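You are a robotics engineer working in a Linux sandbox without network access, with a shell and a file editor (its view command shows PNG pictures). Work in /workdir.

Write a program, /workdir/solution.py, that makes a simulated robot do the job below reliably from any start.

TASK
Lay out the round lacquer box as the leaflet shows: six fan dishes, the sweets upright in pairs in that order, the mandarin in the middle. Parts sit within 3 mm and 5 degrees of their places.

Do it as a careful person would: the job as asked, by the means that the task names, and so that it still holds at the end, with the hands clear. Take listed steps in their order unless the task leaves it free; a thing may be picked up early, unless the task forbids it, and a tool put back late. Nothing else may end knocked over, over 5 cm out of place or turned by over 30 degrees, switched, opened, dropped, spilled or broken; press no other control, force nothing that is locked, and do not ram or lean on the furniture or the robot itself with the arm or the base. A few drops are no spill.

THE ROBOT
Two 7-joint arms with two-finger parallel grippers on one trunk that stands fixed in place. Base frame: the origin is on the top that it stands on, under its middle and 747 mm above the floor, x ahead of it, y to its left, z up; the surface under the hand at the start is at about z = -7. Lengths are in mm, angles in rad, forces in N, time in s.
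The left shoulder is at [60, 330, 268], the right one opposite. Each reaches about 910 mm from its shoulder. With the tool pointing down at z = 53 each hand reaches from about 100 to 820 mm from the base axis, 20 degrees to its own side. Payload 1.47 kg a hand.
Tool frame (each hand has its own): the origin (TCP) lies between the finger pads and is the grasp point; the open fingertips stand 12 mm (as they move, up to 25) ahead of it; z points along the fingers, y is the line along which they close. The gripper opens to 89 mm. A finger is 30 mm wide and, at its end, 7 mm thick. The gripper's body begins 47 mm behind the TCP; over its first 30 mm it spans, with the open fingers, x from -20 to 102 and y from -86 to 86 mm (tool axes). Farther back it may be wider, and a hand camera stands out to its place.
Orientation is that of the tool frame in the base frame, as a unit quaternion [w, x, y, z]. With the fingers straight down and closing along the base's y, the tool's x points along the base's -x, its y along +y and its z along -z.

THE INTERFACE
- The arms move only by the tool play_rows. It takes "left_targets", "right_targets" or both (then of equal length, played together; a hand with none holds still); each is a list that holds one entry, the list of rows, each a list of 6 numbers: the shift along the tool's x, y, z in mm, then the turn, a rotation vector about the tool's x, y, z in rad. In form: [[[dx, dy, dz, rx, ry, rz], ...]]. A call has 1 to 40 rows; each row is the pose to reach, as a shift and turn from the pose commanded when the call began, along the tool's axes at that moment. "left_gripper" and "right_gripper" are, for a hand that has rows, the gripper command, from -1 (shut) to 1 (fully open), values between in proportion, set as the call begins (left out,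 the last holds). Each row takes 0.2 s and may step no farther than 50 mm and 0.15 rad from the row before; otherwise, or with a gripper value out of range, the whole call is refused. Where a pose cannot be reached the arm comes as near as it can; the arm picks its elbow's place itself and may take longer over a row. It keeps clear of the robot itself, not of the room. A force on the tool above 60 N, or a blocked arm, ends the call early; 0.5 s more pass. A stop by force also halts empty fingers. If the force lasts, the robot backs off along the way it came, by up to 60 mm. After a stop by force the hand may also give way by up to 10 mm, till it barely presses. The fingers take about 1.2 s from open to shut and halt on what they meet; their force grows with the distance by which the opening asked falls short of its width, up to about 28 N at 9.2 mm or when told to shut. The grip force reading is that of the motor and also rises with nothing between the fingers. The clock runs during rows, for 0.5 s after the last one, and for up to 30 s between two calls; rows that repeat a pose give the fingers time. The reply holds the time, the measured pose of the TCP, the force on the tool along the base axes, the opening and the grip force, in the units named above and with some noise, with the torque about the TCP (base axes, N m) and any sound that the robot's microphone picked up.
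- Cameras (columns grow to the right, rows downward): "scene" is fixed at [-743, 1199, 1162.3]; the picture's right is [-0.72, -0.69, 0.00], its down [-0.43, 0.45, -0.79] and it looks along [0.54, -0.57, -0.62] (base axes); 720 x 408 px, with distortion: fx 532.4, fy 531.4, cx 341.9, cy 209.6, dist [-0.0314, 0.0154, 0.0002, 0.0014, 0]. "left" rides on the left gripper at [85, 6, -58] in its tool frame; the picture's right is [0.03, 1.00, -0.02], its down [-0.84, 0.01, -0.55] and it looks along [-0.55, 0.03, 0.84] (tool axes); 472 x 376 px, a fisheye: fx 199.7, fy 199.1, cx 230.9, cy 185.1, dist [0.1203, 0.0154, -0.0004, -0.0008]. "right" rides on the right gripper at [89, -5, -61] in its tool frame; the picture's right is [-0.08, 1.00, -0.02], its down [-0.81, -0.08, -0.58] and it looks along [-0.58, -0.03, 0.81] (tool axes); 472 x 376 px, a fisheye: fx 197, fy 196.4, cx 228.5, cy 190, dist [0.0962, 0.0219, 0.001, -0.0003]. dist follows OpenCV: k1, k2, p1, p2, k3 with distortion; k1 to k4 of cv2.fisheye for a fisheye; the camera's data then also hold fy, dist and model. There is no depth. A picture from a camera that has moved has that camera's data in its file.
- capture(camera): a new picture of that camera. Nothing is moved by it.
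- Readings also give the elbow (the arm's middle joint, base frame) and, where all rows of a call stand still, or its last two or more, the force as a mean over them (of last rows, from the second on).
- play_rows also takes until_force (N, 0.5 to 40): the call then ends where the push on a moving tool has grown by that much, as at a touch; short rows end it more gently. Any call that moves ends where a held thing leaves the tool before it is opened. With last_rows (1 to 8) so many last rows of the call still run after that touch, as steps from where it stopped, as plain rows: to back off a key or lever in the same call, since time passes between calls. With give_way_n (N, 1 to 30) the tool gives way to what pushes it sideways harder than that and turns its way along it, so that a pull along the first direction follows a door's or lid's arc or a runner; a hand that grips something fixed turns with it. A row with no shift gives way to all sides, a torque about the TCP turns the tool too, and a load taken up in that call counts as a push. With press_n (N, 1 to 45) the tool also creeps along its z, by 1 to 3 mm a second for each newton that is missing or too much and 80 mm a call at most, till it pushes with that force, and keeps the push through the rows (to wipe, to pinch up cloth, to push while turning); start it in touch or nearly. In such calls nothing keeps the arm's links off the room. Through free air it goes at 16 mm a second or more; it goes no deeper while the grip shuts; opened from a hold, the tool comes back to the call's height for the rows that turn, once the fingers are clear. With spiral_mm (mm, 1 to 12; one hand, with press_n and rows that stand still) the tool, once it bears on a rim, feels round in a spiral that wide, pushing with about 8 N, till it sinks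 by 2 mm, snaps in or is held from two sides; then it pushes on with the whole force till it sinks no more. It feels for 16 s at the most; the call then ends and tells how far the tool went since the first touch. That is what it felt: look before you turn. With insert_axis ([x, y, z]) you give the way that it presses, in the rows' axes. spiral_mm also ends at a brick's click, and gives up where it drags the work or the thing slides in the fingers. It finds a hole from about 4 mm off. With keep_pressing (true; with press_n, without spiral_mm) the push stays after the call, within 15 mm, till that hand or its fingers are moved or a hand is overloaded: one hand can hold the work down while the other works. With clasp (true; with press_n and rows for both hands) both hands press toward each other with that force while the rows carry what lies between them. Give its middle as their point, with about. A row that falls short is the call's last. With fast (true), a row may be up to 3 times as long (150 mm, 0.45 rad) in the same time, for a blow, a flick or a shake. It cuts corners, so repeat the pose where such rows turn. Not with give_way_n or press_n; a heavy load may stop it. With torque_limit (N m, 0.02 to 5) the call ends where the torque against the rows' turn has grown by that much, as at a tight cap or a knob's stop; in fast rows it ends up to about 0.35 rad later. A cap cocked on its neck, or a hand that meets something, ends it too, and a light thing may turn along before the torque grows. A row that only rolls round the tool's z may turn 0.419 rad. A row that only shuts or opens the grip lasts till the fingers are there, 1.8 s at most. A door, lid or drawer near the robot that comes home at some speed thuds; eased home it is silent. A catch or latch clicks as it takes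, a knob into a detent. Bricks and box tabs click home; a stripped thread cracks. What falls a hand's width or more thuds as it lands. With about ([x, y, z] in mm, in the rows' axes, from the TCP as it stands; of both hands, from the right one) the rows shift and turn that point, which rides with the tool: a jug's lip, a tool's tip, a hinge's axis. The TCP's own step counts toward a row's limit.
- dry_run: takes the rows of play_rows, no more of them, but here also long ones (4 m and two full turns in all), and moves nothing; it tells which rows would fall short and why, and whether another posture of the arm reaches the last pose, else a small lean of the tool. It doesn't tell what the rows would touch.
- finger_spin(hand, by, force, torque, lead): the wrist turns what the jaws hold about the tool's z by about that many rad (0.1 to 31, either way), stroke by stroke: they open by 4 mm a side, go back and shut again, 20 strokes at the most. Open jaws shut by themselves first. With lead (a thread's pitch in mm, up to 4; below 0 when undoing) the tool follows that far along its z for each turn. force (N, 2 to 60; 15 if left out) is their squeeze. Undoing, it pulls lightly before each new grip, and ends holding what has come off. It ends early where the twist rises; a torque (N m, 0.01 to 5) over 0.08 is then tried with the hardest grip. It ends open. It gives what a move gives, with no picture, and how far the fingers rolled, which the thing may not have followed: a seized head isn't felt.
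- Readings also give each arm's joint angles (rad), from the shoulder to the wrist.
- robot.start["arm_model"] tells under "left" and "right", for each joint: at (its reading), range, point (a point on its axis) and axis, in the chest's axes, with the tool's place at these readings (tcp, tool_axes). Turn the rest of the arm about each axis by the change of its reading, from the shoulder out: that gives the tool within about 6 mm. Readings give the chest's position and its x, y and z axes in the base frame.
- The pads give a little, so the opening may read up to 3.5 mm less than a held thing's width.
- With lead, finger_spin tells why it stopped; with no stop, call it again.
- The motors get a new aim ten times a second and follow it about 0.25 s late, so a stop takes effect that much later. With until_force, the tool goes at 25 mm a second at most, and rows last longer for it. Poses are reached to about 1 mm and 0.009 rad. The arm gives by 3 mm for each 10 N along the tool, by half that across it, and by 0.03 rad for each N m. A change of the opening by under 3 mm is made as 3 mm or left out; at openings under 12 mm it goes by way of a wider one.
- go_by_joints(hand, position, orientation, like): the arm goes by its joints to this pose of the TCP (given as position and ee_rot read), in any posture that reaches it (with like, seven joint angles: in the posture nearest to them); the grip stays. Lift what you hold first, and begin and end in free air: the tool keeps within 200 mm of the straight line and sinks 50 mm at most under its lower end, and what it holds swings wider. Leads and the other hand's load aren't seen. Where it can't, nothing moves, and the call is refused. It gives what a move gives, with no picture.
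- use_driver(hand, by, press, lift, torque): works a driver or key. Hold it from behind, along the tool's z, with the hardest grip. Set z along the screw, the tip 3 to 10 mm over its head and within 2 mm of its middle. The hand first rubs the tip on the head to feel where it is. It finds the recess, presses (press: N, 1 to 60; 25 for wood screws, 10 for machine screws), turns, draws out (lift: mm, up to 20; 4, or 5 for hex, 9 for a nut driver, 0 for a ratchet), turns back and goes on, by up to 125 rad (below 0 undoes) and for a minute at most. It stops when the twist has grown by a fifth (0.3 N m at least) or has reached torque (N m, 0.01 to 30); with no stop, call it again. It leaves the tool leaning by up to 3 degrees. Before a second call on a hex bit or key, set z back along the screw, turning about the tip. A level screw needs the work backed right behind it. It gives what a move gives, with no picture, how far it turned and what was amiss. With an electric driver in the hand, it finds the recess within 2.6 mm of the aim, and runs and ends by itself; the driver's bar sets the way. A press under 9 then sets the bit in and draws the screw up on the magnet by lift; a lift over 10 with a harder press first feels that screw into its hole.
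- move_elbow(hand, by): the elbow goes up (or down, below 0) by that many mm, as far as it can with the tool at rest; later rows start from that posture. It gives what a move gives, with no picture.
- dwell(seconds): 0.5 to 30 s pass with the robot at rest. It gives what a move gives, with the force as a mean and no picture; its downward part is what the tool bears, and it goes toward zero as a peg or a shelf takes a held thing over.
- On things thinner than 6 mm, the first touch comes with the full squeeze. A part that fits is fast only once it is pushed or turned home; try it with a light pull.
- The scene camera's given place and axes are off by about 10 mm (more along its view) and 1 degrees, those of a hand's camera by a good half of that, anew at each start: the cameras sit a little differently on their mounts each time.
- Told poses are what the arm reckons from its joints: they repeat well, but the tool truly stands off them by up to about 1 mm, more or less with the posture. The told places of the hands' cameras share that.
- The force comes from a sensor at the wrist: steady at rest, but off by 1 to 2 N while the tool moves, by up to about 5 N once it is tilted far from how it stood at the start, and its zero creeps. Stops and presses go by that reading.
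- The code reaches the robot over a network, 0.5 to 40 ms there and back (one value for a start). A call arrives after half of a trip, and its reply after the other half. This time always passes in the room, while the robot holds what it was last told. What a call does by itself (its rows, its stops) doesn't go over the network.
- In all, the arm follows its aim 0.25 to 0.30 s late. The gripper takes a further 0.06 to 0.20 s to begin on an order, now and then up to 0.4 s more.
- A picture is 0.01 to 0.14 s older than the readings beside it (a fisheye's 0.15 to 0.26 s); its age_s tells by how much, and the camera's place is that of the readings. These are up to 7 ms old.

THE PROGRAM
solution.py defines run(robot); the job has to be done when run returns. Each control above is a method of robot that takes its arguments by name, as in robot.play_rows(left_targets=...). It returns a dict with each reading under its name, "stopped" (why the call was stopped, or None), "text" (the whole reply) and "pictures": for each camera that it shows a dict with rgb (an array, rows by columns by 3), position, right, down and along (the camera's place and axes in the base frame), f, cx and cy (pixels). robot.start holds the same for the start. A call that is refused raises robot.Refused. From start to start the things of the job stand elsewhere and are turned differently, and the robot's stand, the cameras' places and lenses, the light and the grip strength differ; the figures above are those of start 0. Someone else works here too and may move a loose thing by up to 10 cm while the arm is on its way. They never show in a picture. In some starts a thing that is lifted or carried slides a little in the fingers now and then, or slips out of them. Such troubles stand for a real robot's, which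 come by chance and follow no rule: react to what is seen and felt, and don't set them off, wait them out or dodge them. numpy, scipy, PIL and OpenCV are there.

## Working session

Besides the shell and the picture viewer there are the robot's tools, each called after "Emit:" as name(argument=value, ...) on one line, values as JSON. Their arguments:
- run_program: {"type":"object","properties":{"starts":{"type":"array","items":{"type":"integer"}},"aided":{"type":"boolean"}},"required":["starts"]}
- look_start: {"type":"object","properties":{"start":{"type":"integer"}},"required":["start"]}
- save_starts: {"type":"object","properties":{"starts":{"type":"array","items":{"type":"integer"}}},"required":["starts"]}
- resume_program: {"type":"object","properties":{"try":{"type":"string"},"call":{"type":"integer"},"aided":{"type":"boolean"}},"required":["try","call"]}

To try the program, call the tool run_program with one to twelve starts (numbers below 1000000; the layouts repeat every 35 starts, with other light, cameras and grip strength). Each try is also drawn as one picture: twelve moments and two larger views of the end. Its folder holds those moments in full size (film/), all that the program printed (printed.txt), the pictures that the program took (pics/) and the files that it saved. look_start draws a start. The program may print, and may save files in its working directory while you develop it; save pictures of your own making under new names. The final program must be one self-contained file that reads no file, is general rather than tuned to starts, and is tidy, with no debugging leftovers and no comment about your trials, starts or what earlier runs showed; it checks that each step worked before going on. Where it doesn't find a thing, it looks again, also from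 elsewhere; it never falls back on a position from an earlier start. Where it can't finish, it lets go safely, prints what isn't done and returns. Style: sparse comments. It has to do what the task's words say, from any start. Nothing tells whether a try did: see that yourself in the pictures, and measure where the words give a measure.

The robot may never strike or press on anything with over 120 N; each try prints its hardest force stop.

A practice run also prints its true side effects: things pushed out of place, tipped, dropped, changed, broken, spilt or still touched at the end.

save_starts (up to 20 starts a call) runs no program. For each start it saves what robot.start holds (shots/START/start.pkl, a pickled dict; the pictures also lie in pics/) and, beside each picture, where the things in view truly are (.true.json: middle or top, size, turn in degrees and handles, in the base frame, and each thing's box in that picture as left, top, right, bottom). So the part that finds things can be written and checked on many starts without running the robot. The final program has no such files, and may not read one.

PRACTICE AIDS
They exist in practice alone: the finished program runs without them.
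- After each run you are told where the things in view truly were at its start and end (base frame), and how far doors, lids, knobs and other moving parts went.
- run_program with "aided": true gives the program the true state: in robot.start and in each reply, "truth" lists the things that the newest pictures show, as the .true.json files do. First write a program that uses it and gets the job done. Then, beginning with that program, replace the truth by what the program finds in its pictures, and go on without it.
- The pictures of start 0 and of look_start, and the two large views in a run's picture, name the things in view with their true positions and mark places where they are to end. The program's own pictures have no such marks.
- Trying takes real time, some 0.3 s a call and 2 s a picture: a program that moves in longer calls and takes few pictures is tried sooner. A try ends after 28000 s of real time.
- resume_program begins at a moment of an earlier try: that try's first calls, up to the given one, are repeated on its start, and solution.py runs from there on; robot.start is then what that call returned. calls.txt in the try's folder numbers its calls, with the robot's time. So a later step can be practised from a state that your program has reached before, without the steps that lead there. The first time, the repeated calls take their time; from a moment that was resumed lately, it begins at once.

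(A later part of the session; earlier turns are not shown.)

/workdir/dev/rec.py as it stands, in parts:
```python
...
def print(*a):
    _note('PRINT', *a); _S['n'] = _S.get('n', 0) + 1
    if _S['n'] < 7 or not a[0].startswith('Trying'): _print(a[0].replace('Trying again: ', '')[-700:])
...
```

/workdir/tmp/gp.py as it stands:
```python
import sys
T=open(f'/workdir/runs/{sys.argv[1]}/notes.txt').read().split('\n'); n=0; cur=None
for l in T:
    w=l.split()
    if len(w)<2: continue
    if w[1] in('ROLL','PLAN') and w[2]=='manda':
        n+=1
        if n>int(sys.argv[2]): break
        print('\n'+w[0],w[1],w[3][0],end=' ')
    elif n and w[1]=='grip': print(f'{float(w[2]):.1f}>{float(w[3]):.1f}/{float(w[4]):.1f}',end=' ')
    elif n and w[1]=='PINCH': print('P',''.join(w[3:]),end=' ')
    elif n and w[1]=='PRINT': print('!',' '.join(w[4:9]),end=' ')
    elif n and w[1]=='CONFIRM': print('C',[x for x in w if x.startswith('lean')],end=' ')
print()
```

Emit:
run_program(starts=[200,216,223,224,227,228,230,231,232,233,236,238], aided=true)

```text
start 200: the program ran to its end; ended at 1506 s after 975 calls; force stops 0; side effects: none; picture: runs/060_start200/film.png
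truly, at the start (base frame, mm): round lacquer box middle [338.0, -68.0, 6.0], turned -88.0 degrees; fan dish middle [169.0, 154.0, 7.0], turned -17.0 degrees; fan dish middle [192.0, 318.0, 7.0], turned -86.0 degrees; fan dish middle [363.0, 200.0, 7.0], turned -100.0 degrees; fan dish middle [351.0, 313.0, 7.0], turned 87.0 degrees; fan dish middle [483.0, 200.0, 7.0], turned -78.0 degrees; fan dish middle [523.0, 359.0, 7.0], turned 16.0 degrees; sesame ball middle [174.0, -305.0, 14.0], turned 113.0 degrees; sesame ball middle [376.0, -388.0, 14.0], turned -11.0 degrees; green tea ball middle [246.0, -351.0, 14.0], turned -92.0 degrees; green tea ball middle [285.0, -248.0, 14.0], turned 48.0 degrees; cocoa cookie middle [300.0, -379.0, 9.0], turned 14.0 degrees; cocoa cookie middle [358.0, -439.0, 9.0], turned 137.0 degrees; rose coconut ball middle [396.0, -338.0, 14.0], turned 121.0 degrees; rose coconut ball middle [348.0, -277.0, 14.0], turned -177.0 degrees; almond cookie middle [196.0, -269.0, 9.0], turned -36.0 degrees
truly, at the end (base frame, mm): round lacquer box middle [338.0, -68.0, 6.0], turned -88.0 degrees; fan dish middle [272.0, -108.0, 15.0], turned 123.0 degrees; fan dish middle [342.0, -146.0, 15.0], turned -178.0 degrees; fan dish middle [403.0, -28.0, 15.0], turned -58.0 degrees; fan dish middle [271.0, -32.0, 15.0], turned 62.0 degrees; fan dish middle [407.0, -104.0, 15.0], turned -118.0 degrees; fan dish middle [336.0, 8.0, 15.0], turned 2.0 degrees; sesame ball middle [359.0, -148.0, 22.0], turned 122.0 degrees; sesame ball middle [323.0, -150.0, 22.0], turned 2.0 degrees; green tea ball middle [418.0, -90.0, 22.0], turned -55.0 degrees; green tea ball middle [401.0, -123.0, 22.0], turned 61.0 degrees; cocoa cookie middle [417.0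, -41.0, 17.0], turned 73.0 degrees; cocoa cookie middle [396.0, -11.0, 17.0], turned -37.0 degrees; rose coconut ball middle [317.0, 11.0, 22.0], turned 69.0 degrees; rose coconut ball middle [354.0, 12.0, 22.0], turned 139.0 degrees; almond cookie middle [259.0, -47.0, 17.0], turned -128.0 degrees
stopped in row 14 (right hand): the held thing left the tool; the commanded pose is now the measured one
d 0.3/1.6 0.9/1.0 1.2/0.9 0.7/1.2 1.1/1.1 1.3/1.0 s 0.5/1.0 0.9/0.5 g 0.7/0.7 1.1/0.5 c 0.5/0.6 1.2/1.7 r 0.9/1.4 0.1/1.2 a 0.2 0.2/1.2 t 0.3 0.6 m 0.8
calls 976 pics 136 real 1316 s, robot 1201 s

start 216: the program ran to its end; ended at 2199 s after 1491 calls; force stops 0; side effects: none; picture: runs/060_start216/film.png
truly, at the start (base frame, mm): round lacquer box middle [308.0, -42.0, 6.0], turned -87.0 degrees; fan dish middle [136.0, 105.0, 7.0], turned 104.0 degrees; fan dish middle [232.0, 269.0, 7.0], turned 46.0 degrees; fan dish middle [286.0, 162.0, 7.0], turned -22.0 degrees; fan dish middle [370.0, 315.0, 7.0], turned -84.0 degrees; fan dish middle [424.0, 170.0, 7.0], turned 172.0 degrees; fan dish middle [593.0, 309.0, 7.0], turned 134.0 degrees; sesame ball middle [293.0, -355.0, 13.0], turned -130.0 degrees; sesame ball middle [254.0, -367.0, 13.0], turned -161.0 degrees; green tea ball middle [221.0, -240.0, 13.0], turned -95.0 degrees; green tea ball middle [352.0, -278.0, 13.0], turned -148.0 degrees; cocoa cookie middle [354.0, -339.0, 8.0], turned -25.0 degrees; cocoa cookie middle [417.0, -333.0, 8.0], turned 20.0 degrees; rose coconut ball middle [416.0, -253.0, 13.0], turned -81.0 degrees; rose coconut ball middle [297.0, -231.0, 13.0], turned -154.0 degrees; almond cookie middle [245.0, -327.0, 8.0], turned -118.0 degrees
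truly, at the end (base frame, mm): round lacquer box middle [308.0, -42.0, 6.0], turned -87.0 degrees; fan dish middle [245.0, -82.0, 15.0], turned 122.0 degrees; fan dish middle [374.0, -76.0, 15.0], turned -118.0 degrees; fan dish middle [370.0, -2.0, 15.0], turned -57.0 degrees; fan dish middle [312.0, -116.0, 15.0], turned -177.0 degrees; fan dish middle [242.0, -7.0, 15.0], turned 63.0 degrees; sesame ball middle [329.0, -119.0, 21.0], turned 58.0 degrees; sesame ball middle [293.0, -120.0, 21.0], turned 90.0 degrees; green tea ball middle [369.0, -94.0, 21.0], turned -137.0 degrees; green tea ball middle [386.0, -63.0, 21.0], turned -119.0 degrees; cocoa cookie middle [383.0, -15.0, 16.0], turned 35.0 degrees; cocoa cookie middle [363.0, 14.0, 16.0], turned -17.0 degrees; almond cookie middle [231.0, -22.0, 16.0], turned 4.0 degrees; taro swirl puff middle [232.0, -69.0, 21.0], turned -176.0 degrees; mandarin middle [309.0, -42.0, 23.0], turned -81.0 degrees; guide bush middle [245.0, 615.0, 7.0], turned -92.0 degrees
the dish is not squarely in the fingers
the sesame ball has not arrived
stopped in row 3 (right hand): the held thing left the tool; the commanded pose is now the measured one
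the mandarin has not arrived
the mandarin has not arrived
d 1.1/0.7 0.6/0.6 0.9/1.0 0.5/1.0 0.4/1.2 0.2/0.8 s 0.9/1.6 0.3/1.2 g 0.7/0.7 0.2/1.5 c 0.6/0.7 1.1/2.0 r 1.1/0.2 0.9/0.7 a 0.4/0.7 0.5 t 0.3 0.6 m 0.9
calls 1492 pics 243 real 1902 s, robot 1747 s

start 223: the program ran to its end; ended at 1567 s after 1043 calls; force stops 0; side effects: none; picture: runs/060_start223/film.png
truly, at the start (base frame, mm): round lacquer box middle [276.0, -326.0, 8.0], turned 92.0 degrees; fan dish middle [163.0, -90.0, 10.0], turned -122.0 degrees; fan dish middle [203.0, 93.0, 10.0], turned -85.0 degrees; fan dish middle [329.0, -60.0, 10.0], turned -91.0 degrees; fan dish middle [582.0, -2.0, 10.0], turned -57.0 degrees; fan dish middle [426.0, -119.0, 10.0], turned -97.0 degrees; fan dish middle [331.0, 53.0, 10.0], turned 159.0 degrees; sesame ball middle [243.0, -673.0, 16.0], turned 68.0 degrees; sesame ball middle [265.0, -551.0, 16.0], turned -105.0 degrees; green tea ball middle [197.0, -517.0, 16.0], turned 11.0 degrees; green tea ball middle [161.0, -661.0, 16.0], turned 154.0 degrees; cocoa cookie middle [289.0, -670.0, 11.0], turned 127.0 degrees; cocoa cookie middle [346.0, -657.0, 11.0], turned -72.0 degrees; rose coconut ball middle [311.0, -533.0, 16.0], turned -25.0 degrees; rose coconut ball middle [293.0, -623.0, 16.0], turned 68.0 degrees; almond cookie middle [179.0, -604.0, 11.0], turned -11.0 degrees
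truly, at the end (base frame, mm): round lacquer box middle [273.0, -325.0, 8.0], turned 94.0 degrees; fan dish middle [343.0, -359.0, 17.0], turned -115.0 degrees; fan dish middle [267.0, -248.0, 17.0], turned 4.0 degrees; fan dish middle [337.0, -282.0, 17.0], turned -57.0 degrees; fan dish middle [209.0, -369.0, 17.0], turned 124.0 degrees; fan dish middle [279.0, -402.0, 17.0], turned -176.0 degrees; fan dish middle [203.0, -292.0, 17.0], turned 64.0 degrees; sesame ball middle [260.0, -408.0, 24.0], turned -30.0 degrees; sesame ball middle [297.0, -405.0, 24.0], turned -141.0 degrees; green tea ball middle [355.0, -344.0, 24.0], turned -26.0 degrees; green tea ball middle [338.0, -377.0, 24.0], turned 132.0 degrees; cocoa cookie middle [350.0, -295.0, 19.0], turned -10.0 degrees; cocoa cookie middle [329.0, -264.0, 19.0], turned 163.0 degrees; rose coconut ball middle [285.0, -244.0, 24.0], turned -135.0 degrees; rose coconut ball middle [249.0, -247.0, 24.0], turned -110.0 degrees; almond cookie middle [191.0, -306.0, 19.0], turned 84.0 degrees
d 0.3/0.6 0.6/0.7 0.5/0.2 0.4/0.6 0.6/1.0 0.3/0.8 s 0.9/1.0 0.6/0.7 g 0.7/0.5 1.0/1.1 c 0.4/0.6 0.5/0.7 r 1.1/1.4 1.2/1.4 a 0.5 0.7/1.1 t 1.6 1.2 m 0.8
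calls 1044 pics 151 real 1470 s, robot 1356 s

start 224: the program ran to its end; ended at 1371 s after 906 calls; force stops 0; side effects: none; picture: runs/060_start224/film.png
truly, at the start (base frame, mm): round lacquer box middle [321.0, -32.0, 7.0], turned -88.0 degrees; fan dish middle [141.0, 157.0, 9.0], turned 120.0 degrees; fan dish middle [256.0, 332.0, 9.0], turned 73.0 degrees; fan dish middle [317.0, 171.0, 9.0], turned -123.0 degrees; fan dish middle [615.0, 234.0, 9.0], turned -129.0 degrees; fan dish middle [492.0, 203.0, 9.0], turned -114.0 degrees; fan dish middle [486.0, 373.0, 9.0], turned 38.0 degrees; sesame ball middle [351.0, -279.0, 15.0], turned 172.0 degrees; sesame ball middle [263.0, -344.0, 15.0], turned 81.0 degrees; green tea ball middle [286.0, -199.0, 15.0], turned 167.0 degrees; green tea ball middle [340.0, -220.0, 15.0], turned -3.0 degrees; cocoa cookie middle [246.0, -264.0, 10.0], turned -91.0 degrees; cocoa cookie middle [442.0, -311.0, 10.0], turned -81.0 degrees; rose coconut ball middle [396.0, -197.0, 15.0], turned 115.0 degrees; rose coconut ball middle [307.0, -267.0, 15.0], turned 100.0 degrees; almond cookie middle [406.0, -274.0, 10.0], turned 129.0 degrees
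truly, at the end (base frame, mm): round lacquer box middle [321.0, -32.0, 7.0], turned -88.0 degrees; fan dish middle [254.0, -74.0, 17.0], turned 122.0 degrees; fan dish middle [252.0, 6.0, 17.0], turned 62.0 degrees; fan dish middle [392.0, -69.0, 17.0], turned -118.0 degrees; fan dish middle [325.0, -111.0, 17.0], turned -178.0 degrees; fan dish middle [388.0, 11.0, 17.0], turned -57.0 degrees; fan dish middle [319.0, 47.0, 17.0], turned 2.0 degrees; sesame ball middle [343.0, -113.0, 23.0], turned -165.0 degrees; sesame ball middle [305.0, -115.0, 23.0], turned -27.0 degrees; green tea ball middle [404.0, -54.0, 23.0], turned 139.0 degrees; green tea ball middle [386.0, -86.0, 23.0], turned -29.0 degrees; cocoa cookie middle [381.0, 29.0, 18.0], turned -138.0 degrees; cocoa cookie middle [402.0, -4.0, 18.0], turned -129.0 degrees; rose coconut ball middle [299.0, 51.0, 23.0], turned 168.0 degrees; rose coconut ball middle [337.0, 53.0, 23.0], turned 159.0 degrees; almond cookie middle [257.0, 24.0, 18.0], turned 179.0 degrees
the taro swirl puff is not where it was
d 0.8/1.3 0.3/0.8 0.5/1.0 1.2/0.9 1.0/1.4 0.3/0.5 s 1.2/1.0 1.4/1.6 g 1.0/2.2 0.1/0.4 c 0.7/0.2 0.5/0.7 r 1.1/1.1 0.7/0.4 a 1.0/0.6 1.0 t 0.1 0.4 m 0.5
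calls 907 pics 133 real 1258 s, robot 1153 s

start 227: the program ran to its end; ended at 1802 s after 1192 calls; force stops 0; side effects: none; picture: runs/060_start227/film.png
truly, at the start (base frame, mm): round lacquer box middle [310.0, -195.0, 9.0], turned -163.0 degrees; fan dish middle [480.0, 56.0, 11.0], turned -107.0 degrees; fan dish middle [308.0, 15.0, 11.0], turned -125.0 degrees; fan dish middle [274.0, 190.0, 11.0], turned -60.0 degrees; fan dish middle [602.0, 140.0, 11.0], turned 65.0 degrees; sesame ball middle [332.0, -549.0, 17.0], turned 25.0 degrees; sesame ball middle [283.0, -410.0, 17.0], turned 121.0 degrees; green tea ball middle [396.0, -411.0, 17.0], turned -52.0 degrees; green tea ball middle [407.0, -466.0, 17.0], turned -41.0 degrees; cocoa cookie middle [394.0, -513.0, 12.0], turned -99.0 degrees; cocoa cookie middle [191.0, -468.0, 12.0], turned 142.0 degrees; rose coconut ball middle [218.0, -508.0, 17.0], turned 163.0 degrees; rose coconut ball middle [348.0, -411.0, 17.0], turned 88.0 degrees; almond cookie middle [232.0, -415.0, 12.0], turned 140.0 degrees; almond cookie middle [345.0, -458.0, 12.0], turned 65.0 degrees; taro swirl puff middle [263.0, -515.0, 17.0], turned -142.0 degrees
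truly, at the end (base frame, mm): round lacquer box middle [375.0, -221.0, 9.0], turned -164.0 degrees; fan dish middle [432.0, -276.0, 19.0], turned -134.0 degrees; fan dish middle [357.0, -297.0, 19.0], turned 165.0 degrees; fan dish middle [451.0, -201.0, 19.0], turned -74.0 degrees; fan dish middle [396.0, -145.0, 19.0], turned -14.0 degrees; fan dish middle [300.0, -241.0, 19.0], turned 106.0 degrees; fan dish middle [319.0, -165.0, 19.0], turned 46.0 degrees; sesame ball middle [336.0, -295.0, 25.0], turned -69.0 degrees; sesame ball middle [373.0, -305.0, 25.0], turned 72.0 degrees; green tea ball middle [448.0, -265.0, 25.0], turned -115.0 degrees; green tea ball middle [421.0, -292.0, 25.0], turned -4.0 degrees; cocoa cookie middle [460.0, -217.0, 20.0], turned -73.0 degrees; cocoa cookie middle [449.0, -182.0, 20.0], turned -108.0 degrees; rose coconut ball middle [414.0, -146.0, 25.0], turned -150.0 degrees; rose coconut ball middle [379.0, -137.0, 25.0], turned 147.0 degrees; taro swirl puff middle [292.0, -225.0, 25.0], turned -161.0 degrees
the box has been moved
the dish does not go into its place
stopped in row 6 (left hand): the held thing left the tool; the commanded pose is now the measured one
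the arm fell short
the arm fell short
stopped in row 5 (right hand): the held thing left the tool; the commanded pose is now the measured one
d 1.6/1.0 0.9/0.7 0.7/1.7 0.5/2.0 0.6/1.5 0.3/1.7 s 0.8/1.4 0.1/0.7 g 0.5/0.2 0.6/0.8 c 1.4/0.8 0.3/2.0 r 0.7/0.7 1.2/2.6 a 0.6 1.1/1.5 t 0.2 0.5 m 0.5
calls 1193 pics 180 real 1536 s, robot 1428 s

start 228: the program ran to its end; ended at 1406 s after 933 calls; force stops 0; side effects: none; picture: runs/060_start228/film.png
truly, at the start (base frame, mm): round lacquer box middle [231.0, -6.0, 5.0], turned -7.0 degrees; fan dish middle [142.0, 218.0, 6.0], turned 172.0 degrees; fan dish middle [244.0, 421.0, 6.0], turned 75.0 degrees; fan dish middle [375.0, 210.0, 6.0], turned -95.0 degrees; fan dish middle [389.0, 334.0, 6.0], turned 164.0 degrees; fan dish middle [453.0, 257.0, 6.0], turned -105.0 degrees; fan dish middle [527.0, 374.0, 6.0], turned 1.0 degrees; sesame ball middle [403.0, -164.0, 12.0], turned 96.0 degrees; sesame ball middle [308.0, -254.0, 12.0], turned 145.0 degrees; green tea ball middle [217.0, -268.0, 12.0], turned 85.0 degrees; green tea ball middle [227.0, -194.0, 12.0], turned -70.0 degrees; cocoa cookie middle [428.0, -299.0, 8.0], turned 102.0 degrees; cocoa cookie middle [375.0, -238.0, 8.0], turned 17.0 degrees; rose coconut ball middle [341.0, -210.0, 12.0], turned 43.0 degrees; rose coconut ball middle [284.0, -195.0, 12.0], turned 148.0 degrees; almond cookie middle [354.0, -320.0, 8.0], turned -60.0 degrees
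truly, at the end (base frame, mm): round lacquer box middle [231.0, -6.0, 5.0], turned -7.0 degrees; fan dish middle [186.0, -65.0, 14.0], turned 143.0 degrees; fan dish middle [202.0, 62.0, 14.0], turned 24.0 degrees; fan dish middle [305.0, -16.0, 14.0], turned -96.0 degrees; fan dish middle [157.0, 3.0, 14.0], turned 83.0 degrees; fan dish middle [261.0, -75.0, 14.0], turned -156.0 degrees; fan dish middle [276.0, 53.0, 14.0], turned -37.0 degrees; sesame ball middle [246.0, -85.0, 20.0], turned -178.0 degrees; sesame ball middle [278.0, -71.0, 20.0], turned -179.0 degrees; green tea ball middle [310.0, 2.0, 20.0], turned -10.0 degrees; green tea ball middle [306.0, -33.0, 20.0], turned -8.0 degrees; cocoa cookie middle [264.0, 66.0, 15.0], turned 33.0 degrees; cocoa cookie middle [293.0, 45.0, 15.0], turned 33.0 degrees; rose coconut ball middle [216.0, 72.0, 20.0], turned 99.0 degrees; rose coconut ball middle [185.0, 58.0, 20.0], turned -137.0 degrees; almond cookie middle [152.0, -15.0, 15.0], turned -61.0 degrees
the dish is not squarely in the fingers
d 0.6/1.3 0.4/1.0 0.4/0.4 0.5/0.3 0.5/0.4 0.6/0.4 s 0.6/1.2 0.6/0.5 g 0.6/0.3 0.6/0.5 c 0.7/0.9 0.4/1.0 r 1.0/1.3 0.7/1.0 a 1.1 0.8/0.7 t 0.3 0.9 m 0.5
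calls 934 pics 134 real 1268 s, robot 1165 s

start 230: the program ran to its end; ended at 1349 s after 881 calls; force stops 0; side effects: none; picture: runs/060_start230/film.png
truly, at the start (base frame, mm): round lacquer box middle [362.0, 54.0, 3.0], turned -100.0 degrees; fan dish middle [208.0, 278.0, 5.0], turned 169.0 degrees; fan dish middle [151.0, 442.0, 5.0], turned 96.0 degrees; fan dish middle [391.0, 269.0, 5.0], turned -79.0 degrees; fan dish middle [387.0, 435.0, 5.0], turned -169.0 degrees; fan dish middle [477.0, 255.0, 5.0], turned -104.0 degrees; fan dish middle [584.0, 416.0, 5.0], turned -78.0 degrees; sesame ball middle [348.0, -133.0, 11.0], turned -115.0 degrees; sesame ball middle [368.0, -284.0, 11.0], turned -73.0 degrees; green tea ball middle [268.0, -151.0, 11.0], turned 64.0 degrees; green tea ball middle [234.0, -205.0, 11.0], turned 130.0 degrees; cocoa cookie middle [365.0, -212.0, 6.0], turned -20.0 degrees; cocoa cookie middle [312.0, -239.0, 6.0], turned 92.0 degrees; rose coconut ball middle [427.0, -302.0, 11.0], turned -154.0 degrees; rose coconut ball middle [449.0, -215.0, 11.0], turned -54.0 degrees; almond cookie middle [257.0, -103.0, 6.0], turned -172.0 degrees
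truly, at the end (base frame, mm): round lacquer box middle [364.0, 55.0, 3.0], turned -100.0 degrees; fan dish middle [349.0, -22.0, 13.0], turned 169.0 degrees; fan dish middle [304.0, 108.0, 13.0], turned 49.0 degrees; fan dish middle [438.0, 83.0, 13.0], turned -70.0 degrees; fan dish middle [289.0, 29.0, 13.0], turned 110.0 degrees; fan dish middle [424.0, 4.0, 13.0], turned -130.0 degrees; fan dish middle [378.0, 133.0, 13.0], turned -10.0 degrees; sesame ball middle [330.0, -22.0, 19.0], turned -128.0 degrees; sesame ball middle [366.0, -28.0, 19.0], turned -19.0 degrees; green tea ball middle [440.0, 16.0, 19.0], turned 89.0 degrees; green tea ball middle [415.0, -13.0, 19.0], turned 177.0 degrees; cocoa cookie middle [448.0, 65.0, 14.0], turned 0.0 degrees; cocoa cookie middle [435.0, 101.0, 14.0], turned 97.0 degrees; rose coconut ball middle [360.0, 140.0, 19.0], turned -143.0 degrees; rose coconut ball middle [397.0, 133.0, 19.0], turned -24.0 degrees; almond cookie middle [290.0, 95.0, 14.0], turned -111.0 degrees
d 0.2/1.5 0.9/0.5 1.1/1.0 1.5/0.4 0.6/2.4 1.4/1.3 s 0.4/1.4 0.7/3.0 g 0.2/0.2 0.9/0.6 c 0.8/0.4 0.5/0.3 r 0.7/0.2 0.1/0.5 a 0.2 1.3/2.2 t 1.1 1.2 m 0.5
calls 882 pics 124 real 1244 s, robot 1140 s

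start 231: the program ran to its end; ended at 1824 s after 1181 calls; force stops 0; side effects: none; picture: runs/060_start231/film.png
truly, at the start (base frame, mm): round lacquer box middle [342.0, -283.0, 8.0], turned -113.0 degrees; fan dish middle [218.0, -89.0, 9.0], turned -111.0 degrees; fan dish middle [192.0, 85.0, 9.0], turned 164.0 degrees; fan dish middle [368.0, -106.0, 9.0], turned -83.0 degrees; fan dish middle [348.0, 65.0, 9.0], turned -98.0 degrees; fan dish middle [451.0, -75.0, 9.0], turned -79.0 degrees; fan dish middle [501.0, 83.0, 9.0], turned 73.0 degrees; sesame ball middle [355.0, -495.0, 16.0], turned -96.0 degrees; sesame ball middle [270.0, -500.0, 16.0], turned -127.0 degrees; green tea ball middle [165.0, -530.0, 16.0], turned -33.0 degrees; green tea ball middle [288.0, -584.0, 16.0], turned -4.0 degrees; cocoa cookie middle [316.0, -654.0, 11.0], turned -49.0 degrees; cocoa cookie middle [362.0, -632.0, 11.0], turned 126.0 degrees; rose coconut ball middle [207.0, -675.0, 16.0], turned -56.0 degrees; rose coconut ball middle [264.0, -649.0, 16.0], turned 78.0 degrees; almond cookie middle [189.0, -613.0, 11.0], turned 56.0 degrees
truly, at the end (base frame, mm): round lacquer box middle [341.0, -282.0, 8.0], turned -114.0 degrees; fan dish middle [310.0, -353.0, 17.0], turned 156.0 degrees; fan dish middle [265.0, -290.0, 17.0], turned 97.0 degrees; fan dish middle [419.0, -275.0, 17.0], turned -84.0 degrees; fan dish middle [373.0, -211.0, 17.0], turned -23.0 degrees; fan dish middle [387.0, -345.0, 17.0], turned -145.0 degrees; fan dish middle [296.0, -219.0, 17.0], turned 35.0 degrees; sesame ball middle [325.0, -364.0, 24.0], turned -107.0 degrees; sesame ball middle [291.0, -350.0, 24.0], turned -128.0 degrees; green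 tea ball middle [374.0, -359.0, 24.0], turned 17.0 degrees; green tea ball middle [404.0, -337.0, 24.0], turned 35.0 degrees; cocoa cookie middle [421.0, -255.0, 19.0], turned 97.0 degrees; cocoa cookie middle [424.0, -292.0, 19.0], turned 129.0 degrees; rose coconut ball middle [358.0, -200.0, 24.0], turned -150.0 degrees; rose coconut ball middle [391.0, -215.0, 24.0], turned 153.0 degrees; almond cookie middle [278.0, -227.0, 19.0], turned 15.0 degrees
the dish does not go into its place
stopped in row 5 (right hand): the held thing left the tool; the commanded pose is now the measured one
stopped in row 8 (left hand): the held thing left the tool; the commanded pose is now the measured one
the dish does not go into its place
the fingers met something beside the cocoa cookie
d 0.8/0.7 0.8/0.2 1.3/1.3 0.4/0.3 0.7/0.8 0.8/1.4 s 1.1/1.2 0.4/0.2 g 0.8/0.3 0.4/0.2 c 0.7/0.2 0.6/0.9 r 0.4/0.4 1.4/1.0 a 0.4 0.6/0.2 t 0.4 0.2 m 0.9
calls 1182 pics 168 real 1637 s, robot 1501 s

start 232: the program ran to its end; ended at 1441 s after 931 calls; force stops 0; side effects: none; picture: runs/060_start232/film.png
truly, at the start (base frame, mm): round lacquer box middle [332.0, -5.0, 1.0], turned -91.0 degrees; fan dish middle [190.0, 194.0, 2.0], turned -75.0 degrees; fan dish middle [208.0, 380.0, 2.0], turned -98.0 degrees; fan dish middle [313.0, 238.0, 2.0], turned -68.0 degrees; fan dish middle [318.0, 371.0, 2.0], turned -68.0 degrees; fan dish middle [440.0, 197.0, 2.0], turned -110.0 degrees; fan dish middle [425.0, 353.0, 2.0], turned -83.0 degrees; sesame ball middle [478.0, -127.0, 9.0], turned 56.0 degrees; sesame ball middle [319.0, -302.0, 9.0], turned -9.0 degrees; green tea ball middle [443.0, -214.0, 9.0], turned 15.0 degrees; green tea ball middle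 [455.0, -284.0, 9.0], turned 116.0 degrees; cocoa cookie middle [391.0, -286.0, 3.0], turned 58.0 degrees; cocoa cookie middle [515.0, -250.0, 3.0], turned 152.0 degrees; rose coconut ball middle [283.0, -256.0, 9.0], turned 18.0 degrees; rose coconut ball middle [410.0, -150.0, 9.0], turned -17.0 degrees; almond cookie middle [289.0, -207.0, 3.0], turned 155.0 degrees
truly, at the end (base frame, mm): round lacquer box middle [332.0, -5.0, 1.0], turned -91.0 degrees; fan dish middle [332.0, -86.0, 11.0], turned 179.0 degrees; fan dish middle [262.0, 37.0, 11.0], turned 59.0 degrees; fan dish middle [403.0, 34.0, 11.0], turned -61.0 degrees; fan dish middle [333.0, 76.0, 11.0], turned 0.0 degrees; fan dish middle [402.0, -46.0, 11.0], turned -120.0 degrees; fan dish middle [262.0, -43.0, 11.0], turned 119.0 degrees; sesame ball middle [312.0, -89.0, 17.0], turned 41.0 degrees; sesame ball middle [350.0, -90.0, 17.0], turned 22.0 degrees; green tea ball middle [414.0, -31.0, 17.0], turned 50.0 degrees; green tea ball middle [395.0, -64.0, 17.0], turned 70.0 degrees; cocoa cookie middle [416.0, 21.0, 12.0], turned 38.0 degrees; cocoa cookie middle [397.0, 54.0, 12.0], turned -117.0 degrees; rose coconut ball middle [352.0, 80.0, 17.0], turned -2.0 degrees; rose coconut ball middle [314.0, 80.0, 17.0], turned -57.0 degrees; almond cookie middle [269.0, 56.0, 12.0], turned 44.0 degrees
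the dish is not squarely in the fingers
d 0.6/1.5 0.8/1.2 1.1/0.6 0.3/0.7 0.9/1.2 1.0/1.1 s 0.3/0.9 0.9/0.4 g 0.4/1.3 0.9/0.8 c 1.4/2.3 0.4/1.3 r 1.1/1.4 0.6/0.4 a 1.0/1.2 0.7 t 0.4 0.6 m 0.6
calls 932 pics 132 real 1306 s, robot 1188 s

start 233: the program ran to its end; ended at 1521 s after 959 calls; force stops 0; side effects: none; picture: runs/060_start233/film.png
truly, at the start (base frame, mm): round lacquer box middle [310.0, -271.0, 5.0], turned -6.0 degrees; fan dish middle [249.0, -60.0, 6.0], turned -73.0 degrees; fan dish middle [146.0, 49.0, 6.0], turned -153.0 degrees; fan dish middle [341.0, -93.0, 6.0], turned -78.0 degrees; fan dish middle [272.0, 79.0, 6.0], turned -90.0 degrees; fan dish middle [470.0, 1.0, 6.0], turned -69.0 degrees; fan dish middle [507.0, 123.0, 6.0], turned -10.0 degrees; sesame ball middle [277.0, -565.0, 12.0], turned -44.0 degrees; sesame ball middle [306.0, -501.0, 12.0], turned -86.0 degrees; green tea ball middle [312.0, -632.0, 12.0], turned 174.0 degrees; green tea ball middle [362.0, -626.0, 12.0], turned 59.0 degrees; cocoa cookie middle [355.0, -490.0, 7.0], turned -132.0 degrees; cocoa cookie middle [131.0, -634.0, 7.0], turned -20.0 degrees; rose coconut ball middle [138.0, -560.0, 12.0], turned -115.0 degrees; rose coconut ball middle [233.0, -571.0, 12.0], turned -46.0 degrees; almond cookie middle [125.0, -490.0, 7.0], turned -2.0 degrees
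truly, at the end (base frame, mm): round lacquer box middle [310.0, -271.0, 5.0], turned -6.0 degrees; fan dish middle [358.0, -207.0, 14.0], turned -36.0 degrees; fan dish middle [231.0, -262.0, 14.0], turned 84.0 degrees; fan dish middle [390.0, -279.0, 14.0], turned -96.0 degrees; fan dish middle [344.0, -344.0, 14.0], turned -156.0 degrees; fan dish middle [263.0, -335.0, 14.0], turned 144.0 degrees; fan dish middle [279.0, -198.0, 14.0], turned 25.0 degrees; sesame ball middle [328.0, -354.0, 21.0], turned -85.0 degrees; sesame ball middle [362.0, -339.0, 21.0], turned -103.0 degrees; green tea ball middle [392.0, -298.0, 21.0], turned -145.0 degrees; green tea ball middle [396.0, -261.0, 21.0], turned 110.0 degrees; cocoa cookie middle [374.0, -214.0, 16.0], turned 121.0 degrees; cocoa cookie middle [344.0, -194.0, 16.0], turned -65.0 degrees; rose coconut ball middle [259.0, -203.0, 21.0], turned -118.0 degrees; rose coconut ball middle [294.0, -187.0, 21.0], turned 26.0 degrees; almond cookie middle [225.0, -281.0, 16.0], turned -99.0 degrees
d 1.0/1.8 0.5/1.1 0.5/1.3 0.6/1.3 0.8/0.7 1.0/0.4 s 0.8/1.9 1.2/0.6 g 0.7/1.5 1.0/1.3 c 1.0/1.1 1.2/1.8 r 1.0/0.3 1.2/0.5 a 1.3 0.7/0.5 t 0.3 1.3 m 1.6
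calls 960 pics 128 real 1372 s, robot 1270 s

start 236: the program ran to its end; ended at 1945 s after 1248 calls; force stops 0; side effects: none; picture: runs/060_start236/film.png
truly, at the start (base frame, mm): round lacquer box middle [327.0, -298.0, 0.0], turned -97.0 degrees; fan dish middle [209.0, -72.0, 2.0], turned -74.0 degrees; fan dish middle [243.0, 151.0, 2.0], turned 73.0 degrees; fan dish middle [339.0, -65.0, 2.0], turned -89.0 degrees; fan dish middle [380.0, 67.0, 2.0], turned -75.0 degrees; fan dish middle [425.0, -126.0, 2.0], turned -91.0 degrees; fan dish middle [533.0, -7.0, 2.0], turned 110.0 degrees; sesame ball middle [240.0, -589.0, 8.0], turned -100.0 degrees; sesame ball middle [186.0, -563.0, 8.0], turned -98.0 degrees; green tea ball middle [118.0, -582.0, 8.0], turned -44.0 degrees; green tea ball middle [159.0, -498.0, 8.0], turned 33.0 degrees; cocoa cookie middle [71.0, -570.0, 3.0], turned -23.0 degrees; cocoa cookie middle [212.0, -508.0, 3.0], turned -21.0 degrees; rose coconut ball middle [265.0, -528.0, 8.0], turned 88.0 degrees; rose coconut ball middle [263.0, -470.0, 8.0], turned -96.0 degrees; almond cookie middle [143.0, -428.0, 3.0], turned 112.0 degrees
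truly, at the end (base frame, mm): round lacquer box middle [329.0, -295.0, 0.0], turned -95.0 degrees; fan dish middle [398.0, -263.0, 10.0], turned -65.0 degrees; fan dish middle [268.0, -253.0, 10.0], turned 55.0 degrees; fan dish middle [261.0, -328.0, 10.0], turned 115.0 degrees; fan dish middle [336.0, -220.0, 10.0], turned -5.0 degrees; fan dish middle [391.0, -337.0, 10.0], turned -124.0 degrees; fan dish middle [324.0, -371.0, 10.0], turned 176.0 degrees; sesame ball middle [306.0, -374.0, 16.0], turned -49.0 degrees; sesame ball middle [341.0, -375.0, 16.0], turned -138.0 degrees; green tea ball middle [385.0, -354.0, 16.0], turned -79.0 degrees; green tea ball middle [403.0, -325.0, 16.0], turned 93.0 degrees; cocoa cookie middle [393.0, -245.0, 11.0], turned -143.0 degrees; cocoa cookie middle [408.0, -278.0, 11.0], turned 36.0 degrees; rose coconut ball middle [318.0, -214.0, 16.0], turned -115.0 degrees; rose coconut ball middle [353.0, -218.0, 16.0], turned -46.0 degrees; almond cookie middle [253.0, -265.0, 11.0], turned -60.0 degrees
stopped in row 5 (right hand): the held thing left the tool; the commanded pose is now the measured one
the dish does not go into its place
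the fingers met something beside the cocoa cookie
stopped in row 10 (right hand): the held thing left the tool; the commanded pose is now the measured one
d 0.7/1.7 1.3/1.6 0.6/0.2 0.3/0.7 0.9/1.9 0.9/1.2 s 1.4/2.6 0.1/1.0 g 1.0/2.2 0.7/1.8 c 1.4/0.8 1.0/0.4 r 0.8/1.4 0.7/0.4 a 0.9 0.9/0.7 t 0.7 0.1 m 0.4
calls 1249 pics 175 real 1714 s, robot 1582 s

start 238: the program ran to its end; ended at 1647 s after 1095 calls; force stops 0; side effects: none; picture: runs/060_start238/film.png
truly, at the start (base frame, mm): round lacquer box middle [263.0, -114.0, 2.0], turned -168.0 degrees; fan dish middle [185.0, 86.0, 3.0], turned 155.0 degrees; fan dish middle [238.0, 237.0, 3.0], turned -90.0 degrees; fan dish middle [382.0, 119.0, 3.0], turned -101.0 degrees; fan dish middle [402.0, 300.0, 3.0], turned -88.0 degrees; fan dish middle [468.0, 78.0, 3.0], turned -86.0 degrees; fan dish middle [581.0, 201.0, 3.0], turned 83.0 degrees; sesame ball middle [283.0, -314.0, 9.0], turned 115.0 degrees; sesame ball middle [224.0, -312.0, 9.0], turned 43.0 degrees; green tea ball middle [406.0, -308.0, 9.0], turned 4.0 degrees; green tea ball middle [432.0, -366.0, 9.0], turned -100.0 degrees; cocoa cookie middle [359.0, -442.0, 4.0], turned -90.0 degrees; cocoa cookie middle [401.0, -419.0, 4.0], turned -141.0 degrees; rose coconut ball middle [250.0, -352.0, 9.0], turned 149.0 degrees; rose coconut ball middle [278.0, -417.0, 9.0], turned 135.0 degrees; almond cookie middle [340.0, -314.0, 4.0], turned 112.0 degrees
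truly, at the end (base frame, mm): round lacquer box middle [264.0, -114.0, 2.0], turned -169.0 degrees; fan dish middle [239.0, -193.0, 11.0], turned 162.0 degrees; fan dish middle [320.0, -176.0, 11.0], turned -138.0 degrees; fan dish middle [346.0, -97.0, 11.0], turned -78.0 degrees; fan dish middle [290.0, -35.0, 11.0], turned -18.0 degrees; fan dish middle [183.0, -130.0, 11.0], turned 101.0 degrees; fan dish middle [209.0, -52.0, 11.0], turned 42.0 degrees; sesame ball middle [255.0, -201.0, 18.0], turned 169.0 degrees; sesame ball middle [218.0, -190.0, 18.0], turned 39.0 degrees; green tea ball middle [335.0, -166.0, 18.0], turned 30.0 degrees; green tea ball middle [308.0, -193.0, 18.0], turned -139.0 degrees; cocoa cookie middle [345.0, -77.0, 13.0], turned 129.0 degrees; cocoa cookie middle [353.0, -116.0, 13.0], turned -132.0 degrees; rose coconut ball middle [272.0, -25.0, 18.0], turned -88.0 degrees; rose coconut ball middle [310.0, -37.0, 18.0], turned -158.0 degrees; almond cookie middle [192.0, -62.0, 13.0], turned 85.0 degrees
the dish does not go into its place
d 1.0/2.1 1.0/1.9 0.7/1.6 0.7/1.3 0.5/0.9 0.7/0.3 s 0.9/1.3 0.3/1.4 g 1.5/2.4 0.9/0.9 c 0.3/1.1 0.7/0.9 r 1.1/2.0 1.1/1.4 a 0.3 0.8/0.3 t 0.7 0.6 m 0.6
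calls 1096 pics 168 real 1518 s, robot 1386 s
```

```bash
cd /workdir && for r in runs/060_*; do echo -n "$(basename $r)"; python tmp/gp.py $(basename $r) 5 2>/dev/null | cut -c1-220; done; grep -E "sesam" runs/060_start230/notes.txt | grep -E "MISS|PLAN|PUSH|track" | cut -c1-110 | tail -32; python tmp/k5.py 060
```

```text
060_start200
840/p110 PLAN r 48.1>48.8/2.2 P [2.2,2.4,2.5,2.5,2.6,2.0] ! stopped in row 14 (right 59.5>60.1/0.2 C ['lean0'] 
899/p118 PLAN r 48.1>49.1/3.0 P [3.0,2.7,2.9,2.8,2.8,3.1] 60.5>60.8/0.0 
060_start216
1216/p177 PLAN r 69.0>68.8/0.1 46.6>47.2/0.5 P [0.5,0.3,0.3,0.2,0.1,0.2] 59.0>58.8/0.1 ! the mandarin has not arrived C ['lean0'] 
1281/p188 PLAN r 46.6>47.2/0.2 P [0.2,0.7,0.5,0.5,0.1,0.6] 59.0>58.8/0.1 ! the mandarin has not arrived C ['lean116'] C ['lean180'] C ['lean77'] 
1414/p225 PLAN r 46.6>46.8/3.2 P [3.2,2.5,2.4,2.5,3.0,2.7] 59.0>58.8/0.0 
060_start223
966/p133 PLAN r 48.2>50.0/5.1 P [5.1,4.7,4.5,4.8,5.0,5.0] 60.6>60.4/0.1 
060_start224
830/p115 PLAN r 49.8>51.2/2.2 P [2.2,2.1,2.1,2.5,1.9,2.2] 62.2>62.1/0.0 
060_start227
1054/p154 PLAN r 49.1>51.2/5.9 P [5.9,6.0,5.7,5.3,5.9,5.5] ! stopped in row 5 (right 60.5>60.8/0.0 C ['lean0'] 
1114/p162 PLAN r 49.1>50.8/4.3 P [4.3,4.4,4.7,3.9,3.8,4.2] 61.5>61.6/0.0 
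060_start228
856/p116 PLAN r 46.2>48.7/6.8 P [6.8,6.7,6.4,6.8,7.3,6.9] 58.6>58.4/0.0 
060_start230
802/p106 PLAN r 49.4>52.4/7.1 P [7.1,6.4,6.9,6.9,7.1,6.8] 61.8>62.1/0.1 
060_start231
1102/p150 PLAN r 48.6>50.6/2.4 P [2.4,2.9,3.2,3.0,3.2,3.1] 61.0>61.1/0.1 
060_start232
851/p114 PLAN r 50.4>50.9/1.8 P [1.8,2.3,1.1,2.0,1.7,1.7] 62.8>62.7/0.0 
060_start233
879/p110 PLAN r 49.7>52.4/4.3 P [4.3,4.9,4.7,5.1,5.0,5.1] 62.1>62.8/0.1 
060_start236
1058/p141 PLAN r 47.3>48.5/3.2 P [3.2,3.5,2.7,2.4,2.8,2.6] ! stopped in row 10 (right 58.7>59.2/0.0 C ['lean103'] 
1121/p149 ROLL r 46.9>48.0/2.1 P [2.1,2.3,2.2,1.9,1.8,2.3] 59.7>59.5/0.0 C ['lean0'] 
1168/p157 PLAN r 47.3>48.0/1.9 P [1.9,1.8,1.7,2.0,1.5,2.1] 59.7>60.0/0.1 
060_start238
885/p115 PLAN r 51.8>53.1/3.4 P [3.4,3.7,3.7,3.3,2.9,2.6] 64.2>64.0/0.0 
250/p46 PLAN sesam right 0.74 [ 363.6 -277.3   38.9    1.9    0. ] (0, 1) [359.3 -27.9  45.5   2.3   0. ] [ -8
254/p47  track sesam True 1.00 1.66 0.72 E[-0.4 -0.1  0.4]
280/p49  track sesam True 0.94 1.34 0.60 E[-0.6 -0.3 -0. ]
280/p49  MISS sesam (0, 1) True [-0.  -1.1] E[-0.6 -0.3 -0. ]
281/p49 PLAN sesam right 0.79 [ 356.1 -132.4   38.9    2.6    0. ] (0, -1) [337.9 -22.6  46.5   2.    0. ] [  
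285/p50  track sesam True 1.00 1.18 0.71 E[-0.2  0.3  0.4]
312/p52  track sesam True 0.76 1.12 0.61 E[ 0.2  0.3 -1.1]
312/p52  track sesam True 0.83 0.97 0.60 E[-0.9 -0.4 -1.1]
312/p52  MISS sesam (0, -1) True [-2.   1.1] E[-0.9 -0.4 -1.1]
313/p52 PUSH sesam right 0.40 [310.2 -26.5  47.9   1.4   0. ] (0, -1) [306.8 -29.2  47.9   1.3   0. ] [ -8.  -
317/p53  track sesam True 0.81 1.54 0.58 E[ 0.3  0.2 -0.7]
317/p53  track sesam True 0.71 1.56 0.60 E[-0.9 -0.1 -0.7]
317/p53  MISS sesam (0, -1) True [-2.1  0.8] E[-0.9 -0.1 -0.7]
325/p54  track sesam True 0.78 1.42 0.59 E[-0.1 -0.5 -0.9]
325/p54  track sesam True 0.79 1.64 0.57 E[-1.4  0.3 -0.9]
325/p54  MISS sesam (0, -1) True [ 0.2 -0.5] E[-1.4  0.3 -0.9]
355/p57  track sesam True 0.68 1.39 0.40 E[ 2.1 -2.8 -0.7]
362/p58  track sesam True 0.59 1.54 0.40 E[ 1.7 -2.4 -0.5]
370/p59  track sesam True 0.64 1.39 0.48 E[ 1.  -2.1 -0. ]
781/p104  track sesam True 0.75 1.87 0.46 E[ 0.5 -1.6 -0.7]
792/p105  track sesam True 0.81 1.68 0.46 E[ 0.4 -0.8 -0.2]
801/p106  track sesam True 0.74 1.69 0.48 E[ 0.3 -1.  -0.3]
846/p113  track sesam True 0.75 1.28 0.46 E[-0.6 -1.   0. ]
849/p114  track sesam True 0.85 1.10 0.56 E[-0.1 -1.2 -0.3]
849/p114  track sesam True 0.82 1.08 0.58 E[-0.7 -0.5 -0.3]
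849/p114  MISS sesam (0, -1) True [0.5 0.4] E[-0.7 -0.5 -0.3]
852/p115  track sesam True 0.78 1.52 0.53 E[-0.9 -0.9 -0.4]
852/p115  track sesam True 0.97 1.11 0.60 E[-0.5 -1.5 -0.4]
852/p115  MISS sesam (0, 1) True [-0.2 -1.1] E[-0.5 -1.5 -0.4]
855/p116  track sesam True 0.63 1.82 0.45 E[-0.5 -1.5 -0.7]
060_start200 ds%[-0.  -0.7] max true 2.3 common(x,y,tang,rad) [-0.6  0.4 -0.   0.6] resid 0.34
060_start216 ds%[-0.6  0.1] max true 2.0 common(x,y,tang,rad) [0.2 0.4 1.  0.2] resid 0.37
060_start223 ds%[-0.  -0.2] max true 1.6 common(x,y,tang,rad) [ 0.5  0.2 -0.1 -0.6] resid 1.00
060_start224 ds%[-0.2 -0.1] max true 2.2 common(x,y,tang,rad) [ 0.  -0.5 -0.2  0.3] resid 0.51
060_start227 ds%[0.  0.2 0.3] max true 2.5 common(x,y,tang,rad) [-0.3 -0.3  1.1  0.2] resid 0.30
060_start228 ds%[ 0.1 -0.3] max true 1.3 common(x,y,tang,rad) [ 0.1  0.4 -0.   0.2] resid 0.35
060_start230 ds%[-0.  -0.1] max true 3.1 common(x,y,tang,rad) [-0.1 -0.7  1.2  0.4] resid 0.30
060_start231 ds%[-0.6  0.2] max true 1.3 common(x,y,tang,rad) [-0.5 -0.4 -0.2  0.1] resid 0.95
060_start232 ds%[-0.  -0.2] max true 2.2 common(x,y,tang,rad) [-0.3 -0.4 -0.6  0.4] resid 0.38
060_start233 ds%[-0.1  0.2] max true 1.9 common(x,y,tang,rad) [-0.5  0.  -0.1  0.4] resid 0.50
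060_start236 ds%[-0.6  0.3] max true 2.7 common(x,y,tang,rad) [-0.7 -0.4 -0.4  0.2] resid 0.61
060_start238 ds%[-0. -0.] max true 2.3 common(x,y,tang,rad) [-0.1 -0.2 -0.7  0.5] resid 0.51
true mean [-0.1  0. ] sd [0.8 0.9] est-true sd [0.9 0.8]
sesam true [-0.3  0.1] est [0.3 0.2]; green true [0.1 0.2] est [0.3 0.1]; cocoa true [-0.1 -0. ] est [-0.5 -0. ]; rose  true [-0.2  0. ] est [0.2 0.2]; almon true [ 0.  -0.3] est [-0.1 -0.2]; 
```

```bash
cd /workdir && cat > tmp/gs.py <<'E'
import glob,numpy as np
rows=[]
for f in sorted(glob.glob('/workdir/runs/*/notes.txt')):
    run=f.split('/')[-2]; n=int(run[:3])
    if n<28 or 49<=n<=51: continue
    kind=None; g=[]; slips=[]; seq=0
    for l in open(f):
        w=l.split()
        if len(w)<3: continue
        if w[1] in('PLAN','ROLL','PUSH'):
            kind=w[2]; seq+=1
            if kind=='manda': g.append([None,''])
        elif kind=='manda' and w[1]=='grip' and g[-1][0] is None and float(w[2])<56: g[-1][0]=float(w[4])
        elif w[1]=='PRINT' and ('left the tool' in l or 'not arrived' in l or 'slipped' in l):
            slips.append(f'{kind[:3]}{seq}')
            if kind=='manda': g[-1][1]='!'
    if g: rows.append((run,g,slips))
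for lo,hi in((28,48),(52,52),(60,99)):
    R=[r for r in rows if lo<=int(r[0][:3])<=hi]; print(lo,hi,len(R),sum(r[1][0][1]=='!' for r in R), 'any slip',sum(bool(r[2]) for r in R))
for run,g,s in rows:
    if any(x[1] for x in g): print(run,' '.join(f'{a}{b}' for a,b in g[:5]),s[:8])
E
python tmp/gs.py; W=130 ./nt 060_start227 1054 1085;  W=130 ./nt 060_start236 1058 1090; W=130 ./nt 060_start200 840 870
```

```text
28 48 92 4 any slip 35
52 52 12 2 any slip 6
60 99 12 4 any slip 5
039_start62 6.0 6.7! 4.2 3.7 ['man38']
044_start135 4.0! 5.0 ['man35']
046_start1003 3.6! 4.5! 5.6 ['dis4', 'man37', 'man38']
046_start184 6.9! 7.5 5.0 ['dis5', 'man32']
048_start244 6.8! 3.7 None 0.1! None ['dis5', 'man39', 'man42', 'man45', 'man49', 'man50', 'man51', 'man53']
052_start210 3.2 5.1! ['man35']
052_start211 2.8! 2.4! 1.9 1.8 3.4 ['man34', 'man35']
052_start216 0.0 0.6! 0.1 0.6 ['ses7', 'man37']
052_start218 0.5! 0.3 ['dis3', 'man42']
060_start200 2.2! 3.0 ['man33']
060_start216 0.5! 0.2! 3.2 ['ses8', 'ses9', 'man44', 'man45']
060_start227 5.9! 4.3 ['dis6', 'man40']
060_start236 3.2! 2.1 1.9 ['dis1', 'man39']
1054/p154 PLAN manda right 0.53 [294.8 -697.5 39.6 5.1 0.] () [375.6 -220.3 46.8 2.3 0.] [0. 0. -39.6] 66.48
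1058/p155 track manda True 1.00 1.87 1.31 
1060/p155 lower -0.69 [0.7 0.2 0.3] None
1063/p155 grip 49.08 51.20 5.90
1068/p155 PINCH 0.00 [5.9, 6.0, 5.7, 5.3, 5.9, 5.5]
1069/p155 STOP stop5 the held thing left the tool; the commanded pose is now the measured one [0.4 -0.1 0.7]
1074/p155 PRINT Trying again: stop5 the held thing left the tool; the commanded pose is now the measured one
1085/p155 lower 4.01 [0.6 -0.3 0.5] stop3
1058/p141 PLAN manda right 0.49 [103. -723.7 39.3 3. 0.] () [329.8 -293.5 45.6 0.4 0.] [0. 0. -39.3] 64.71
1062/p142 track manda True 1.00 0.65 1.68 
1064/p142 lower 0.44 [-0.2 -0.1 -0.1] None
1068/p142 grip 47.31 48.50 3.20
1073/p142 PINCH 0.00 [3.2, 3.5, 2.7, 2.4, 2.8, 2.6]
1075/p142 STOP stop10 the held thing left the tool; the commanded pose is now the measured one [-0.1 0.5 0.1]
1080/p142 PRINT Trying again: stop10 the held thing left the tool; the commanded pose is now the measured one
1088/p142 lower 0.24 [-0.2 0.2 -0.1] None
1090/p142 grip 58.71 59.20 0.00
840/p110 PLAN manda right 0.40 [225.6 -501.5 39.4 5.5 0.] () [336.9 -68.5 48.4 5.5 0.] [0. 0. -39.4] 65.52
844/p111 track manda True 1.00 0.17 1.76 
846/p111 lower 0.21 [-0.4 -0.6 0.] None
849/p111 grip 48.12 48.80 2.20
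854/p111 PINCH 0.00 [2.2, 2.4, 2.5, 2.5, 2.6, 2.0]
858/p111 STOP stop14 the held thing left the tool; the commanded pose is now the measured one [-0.3 -0.6 0.3]
863/p111 PRINT Trying again: stop14 the held thing left the tool; the commanded pose is now the measured one
```

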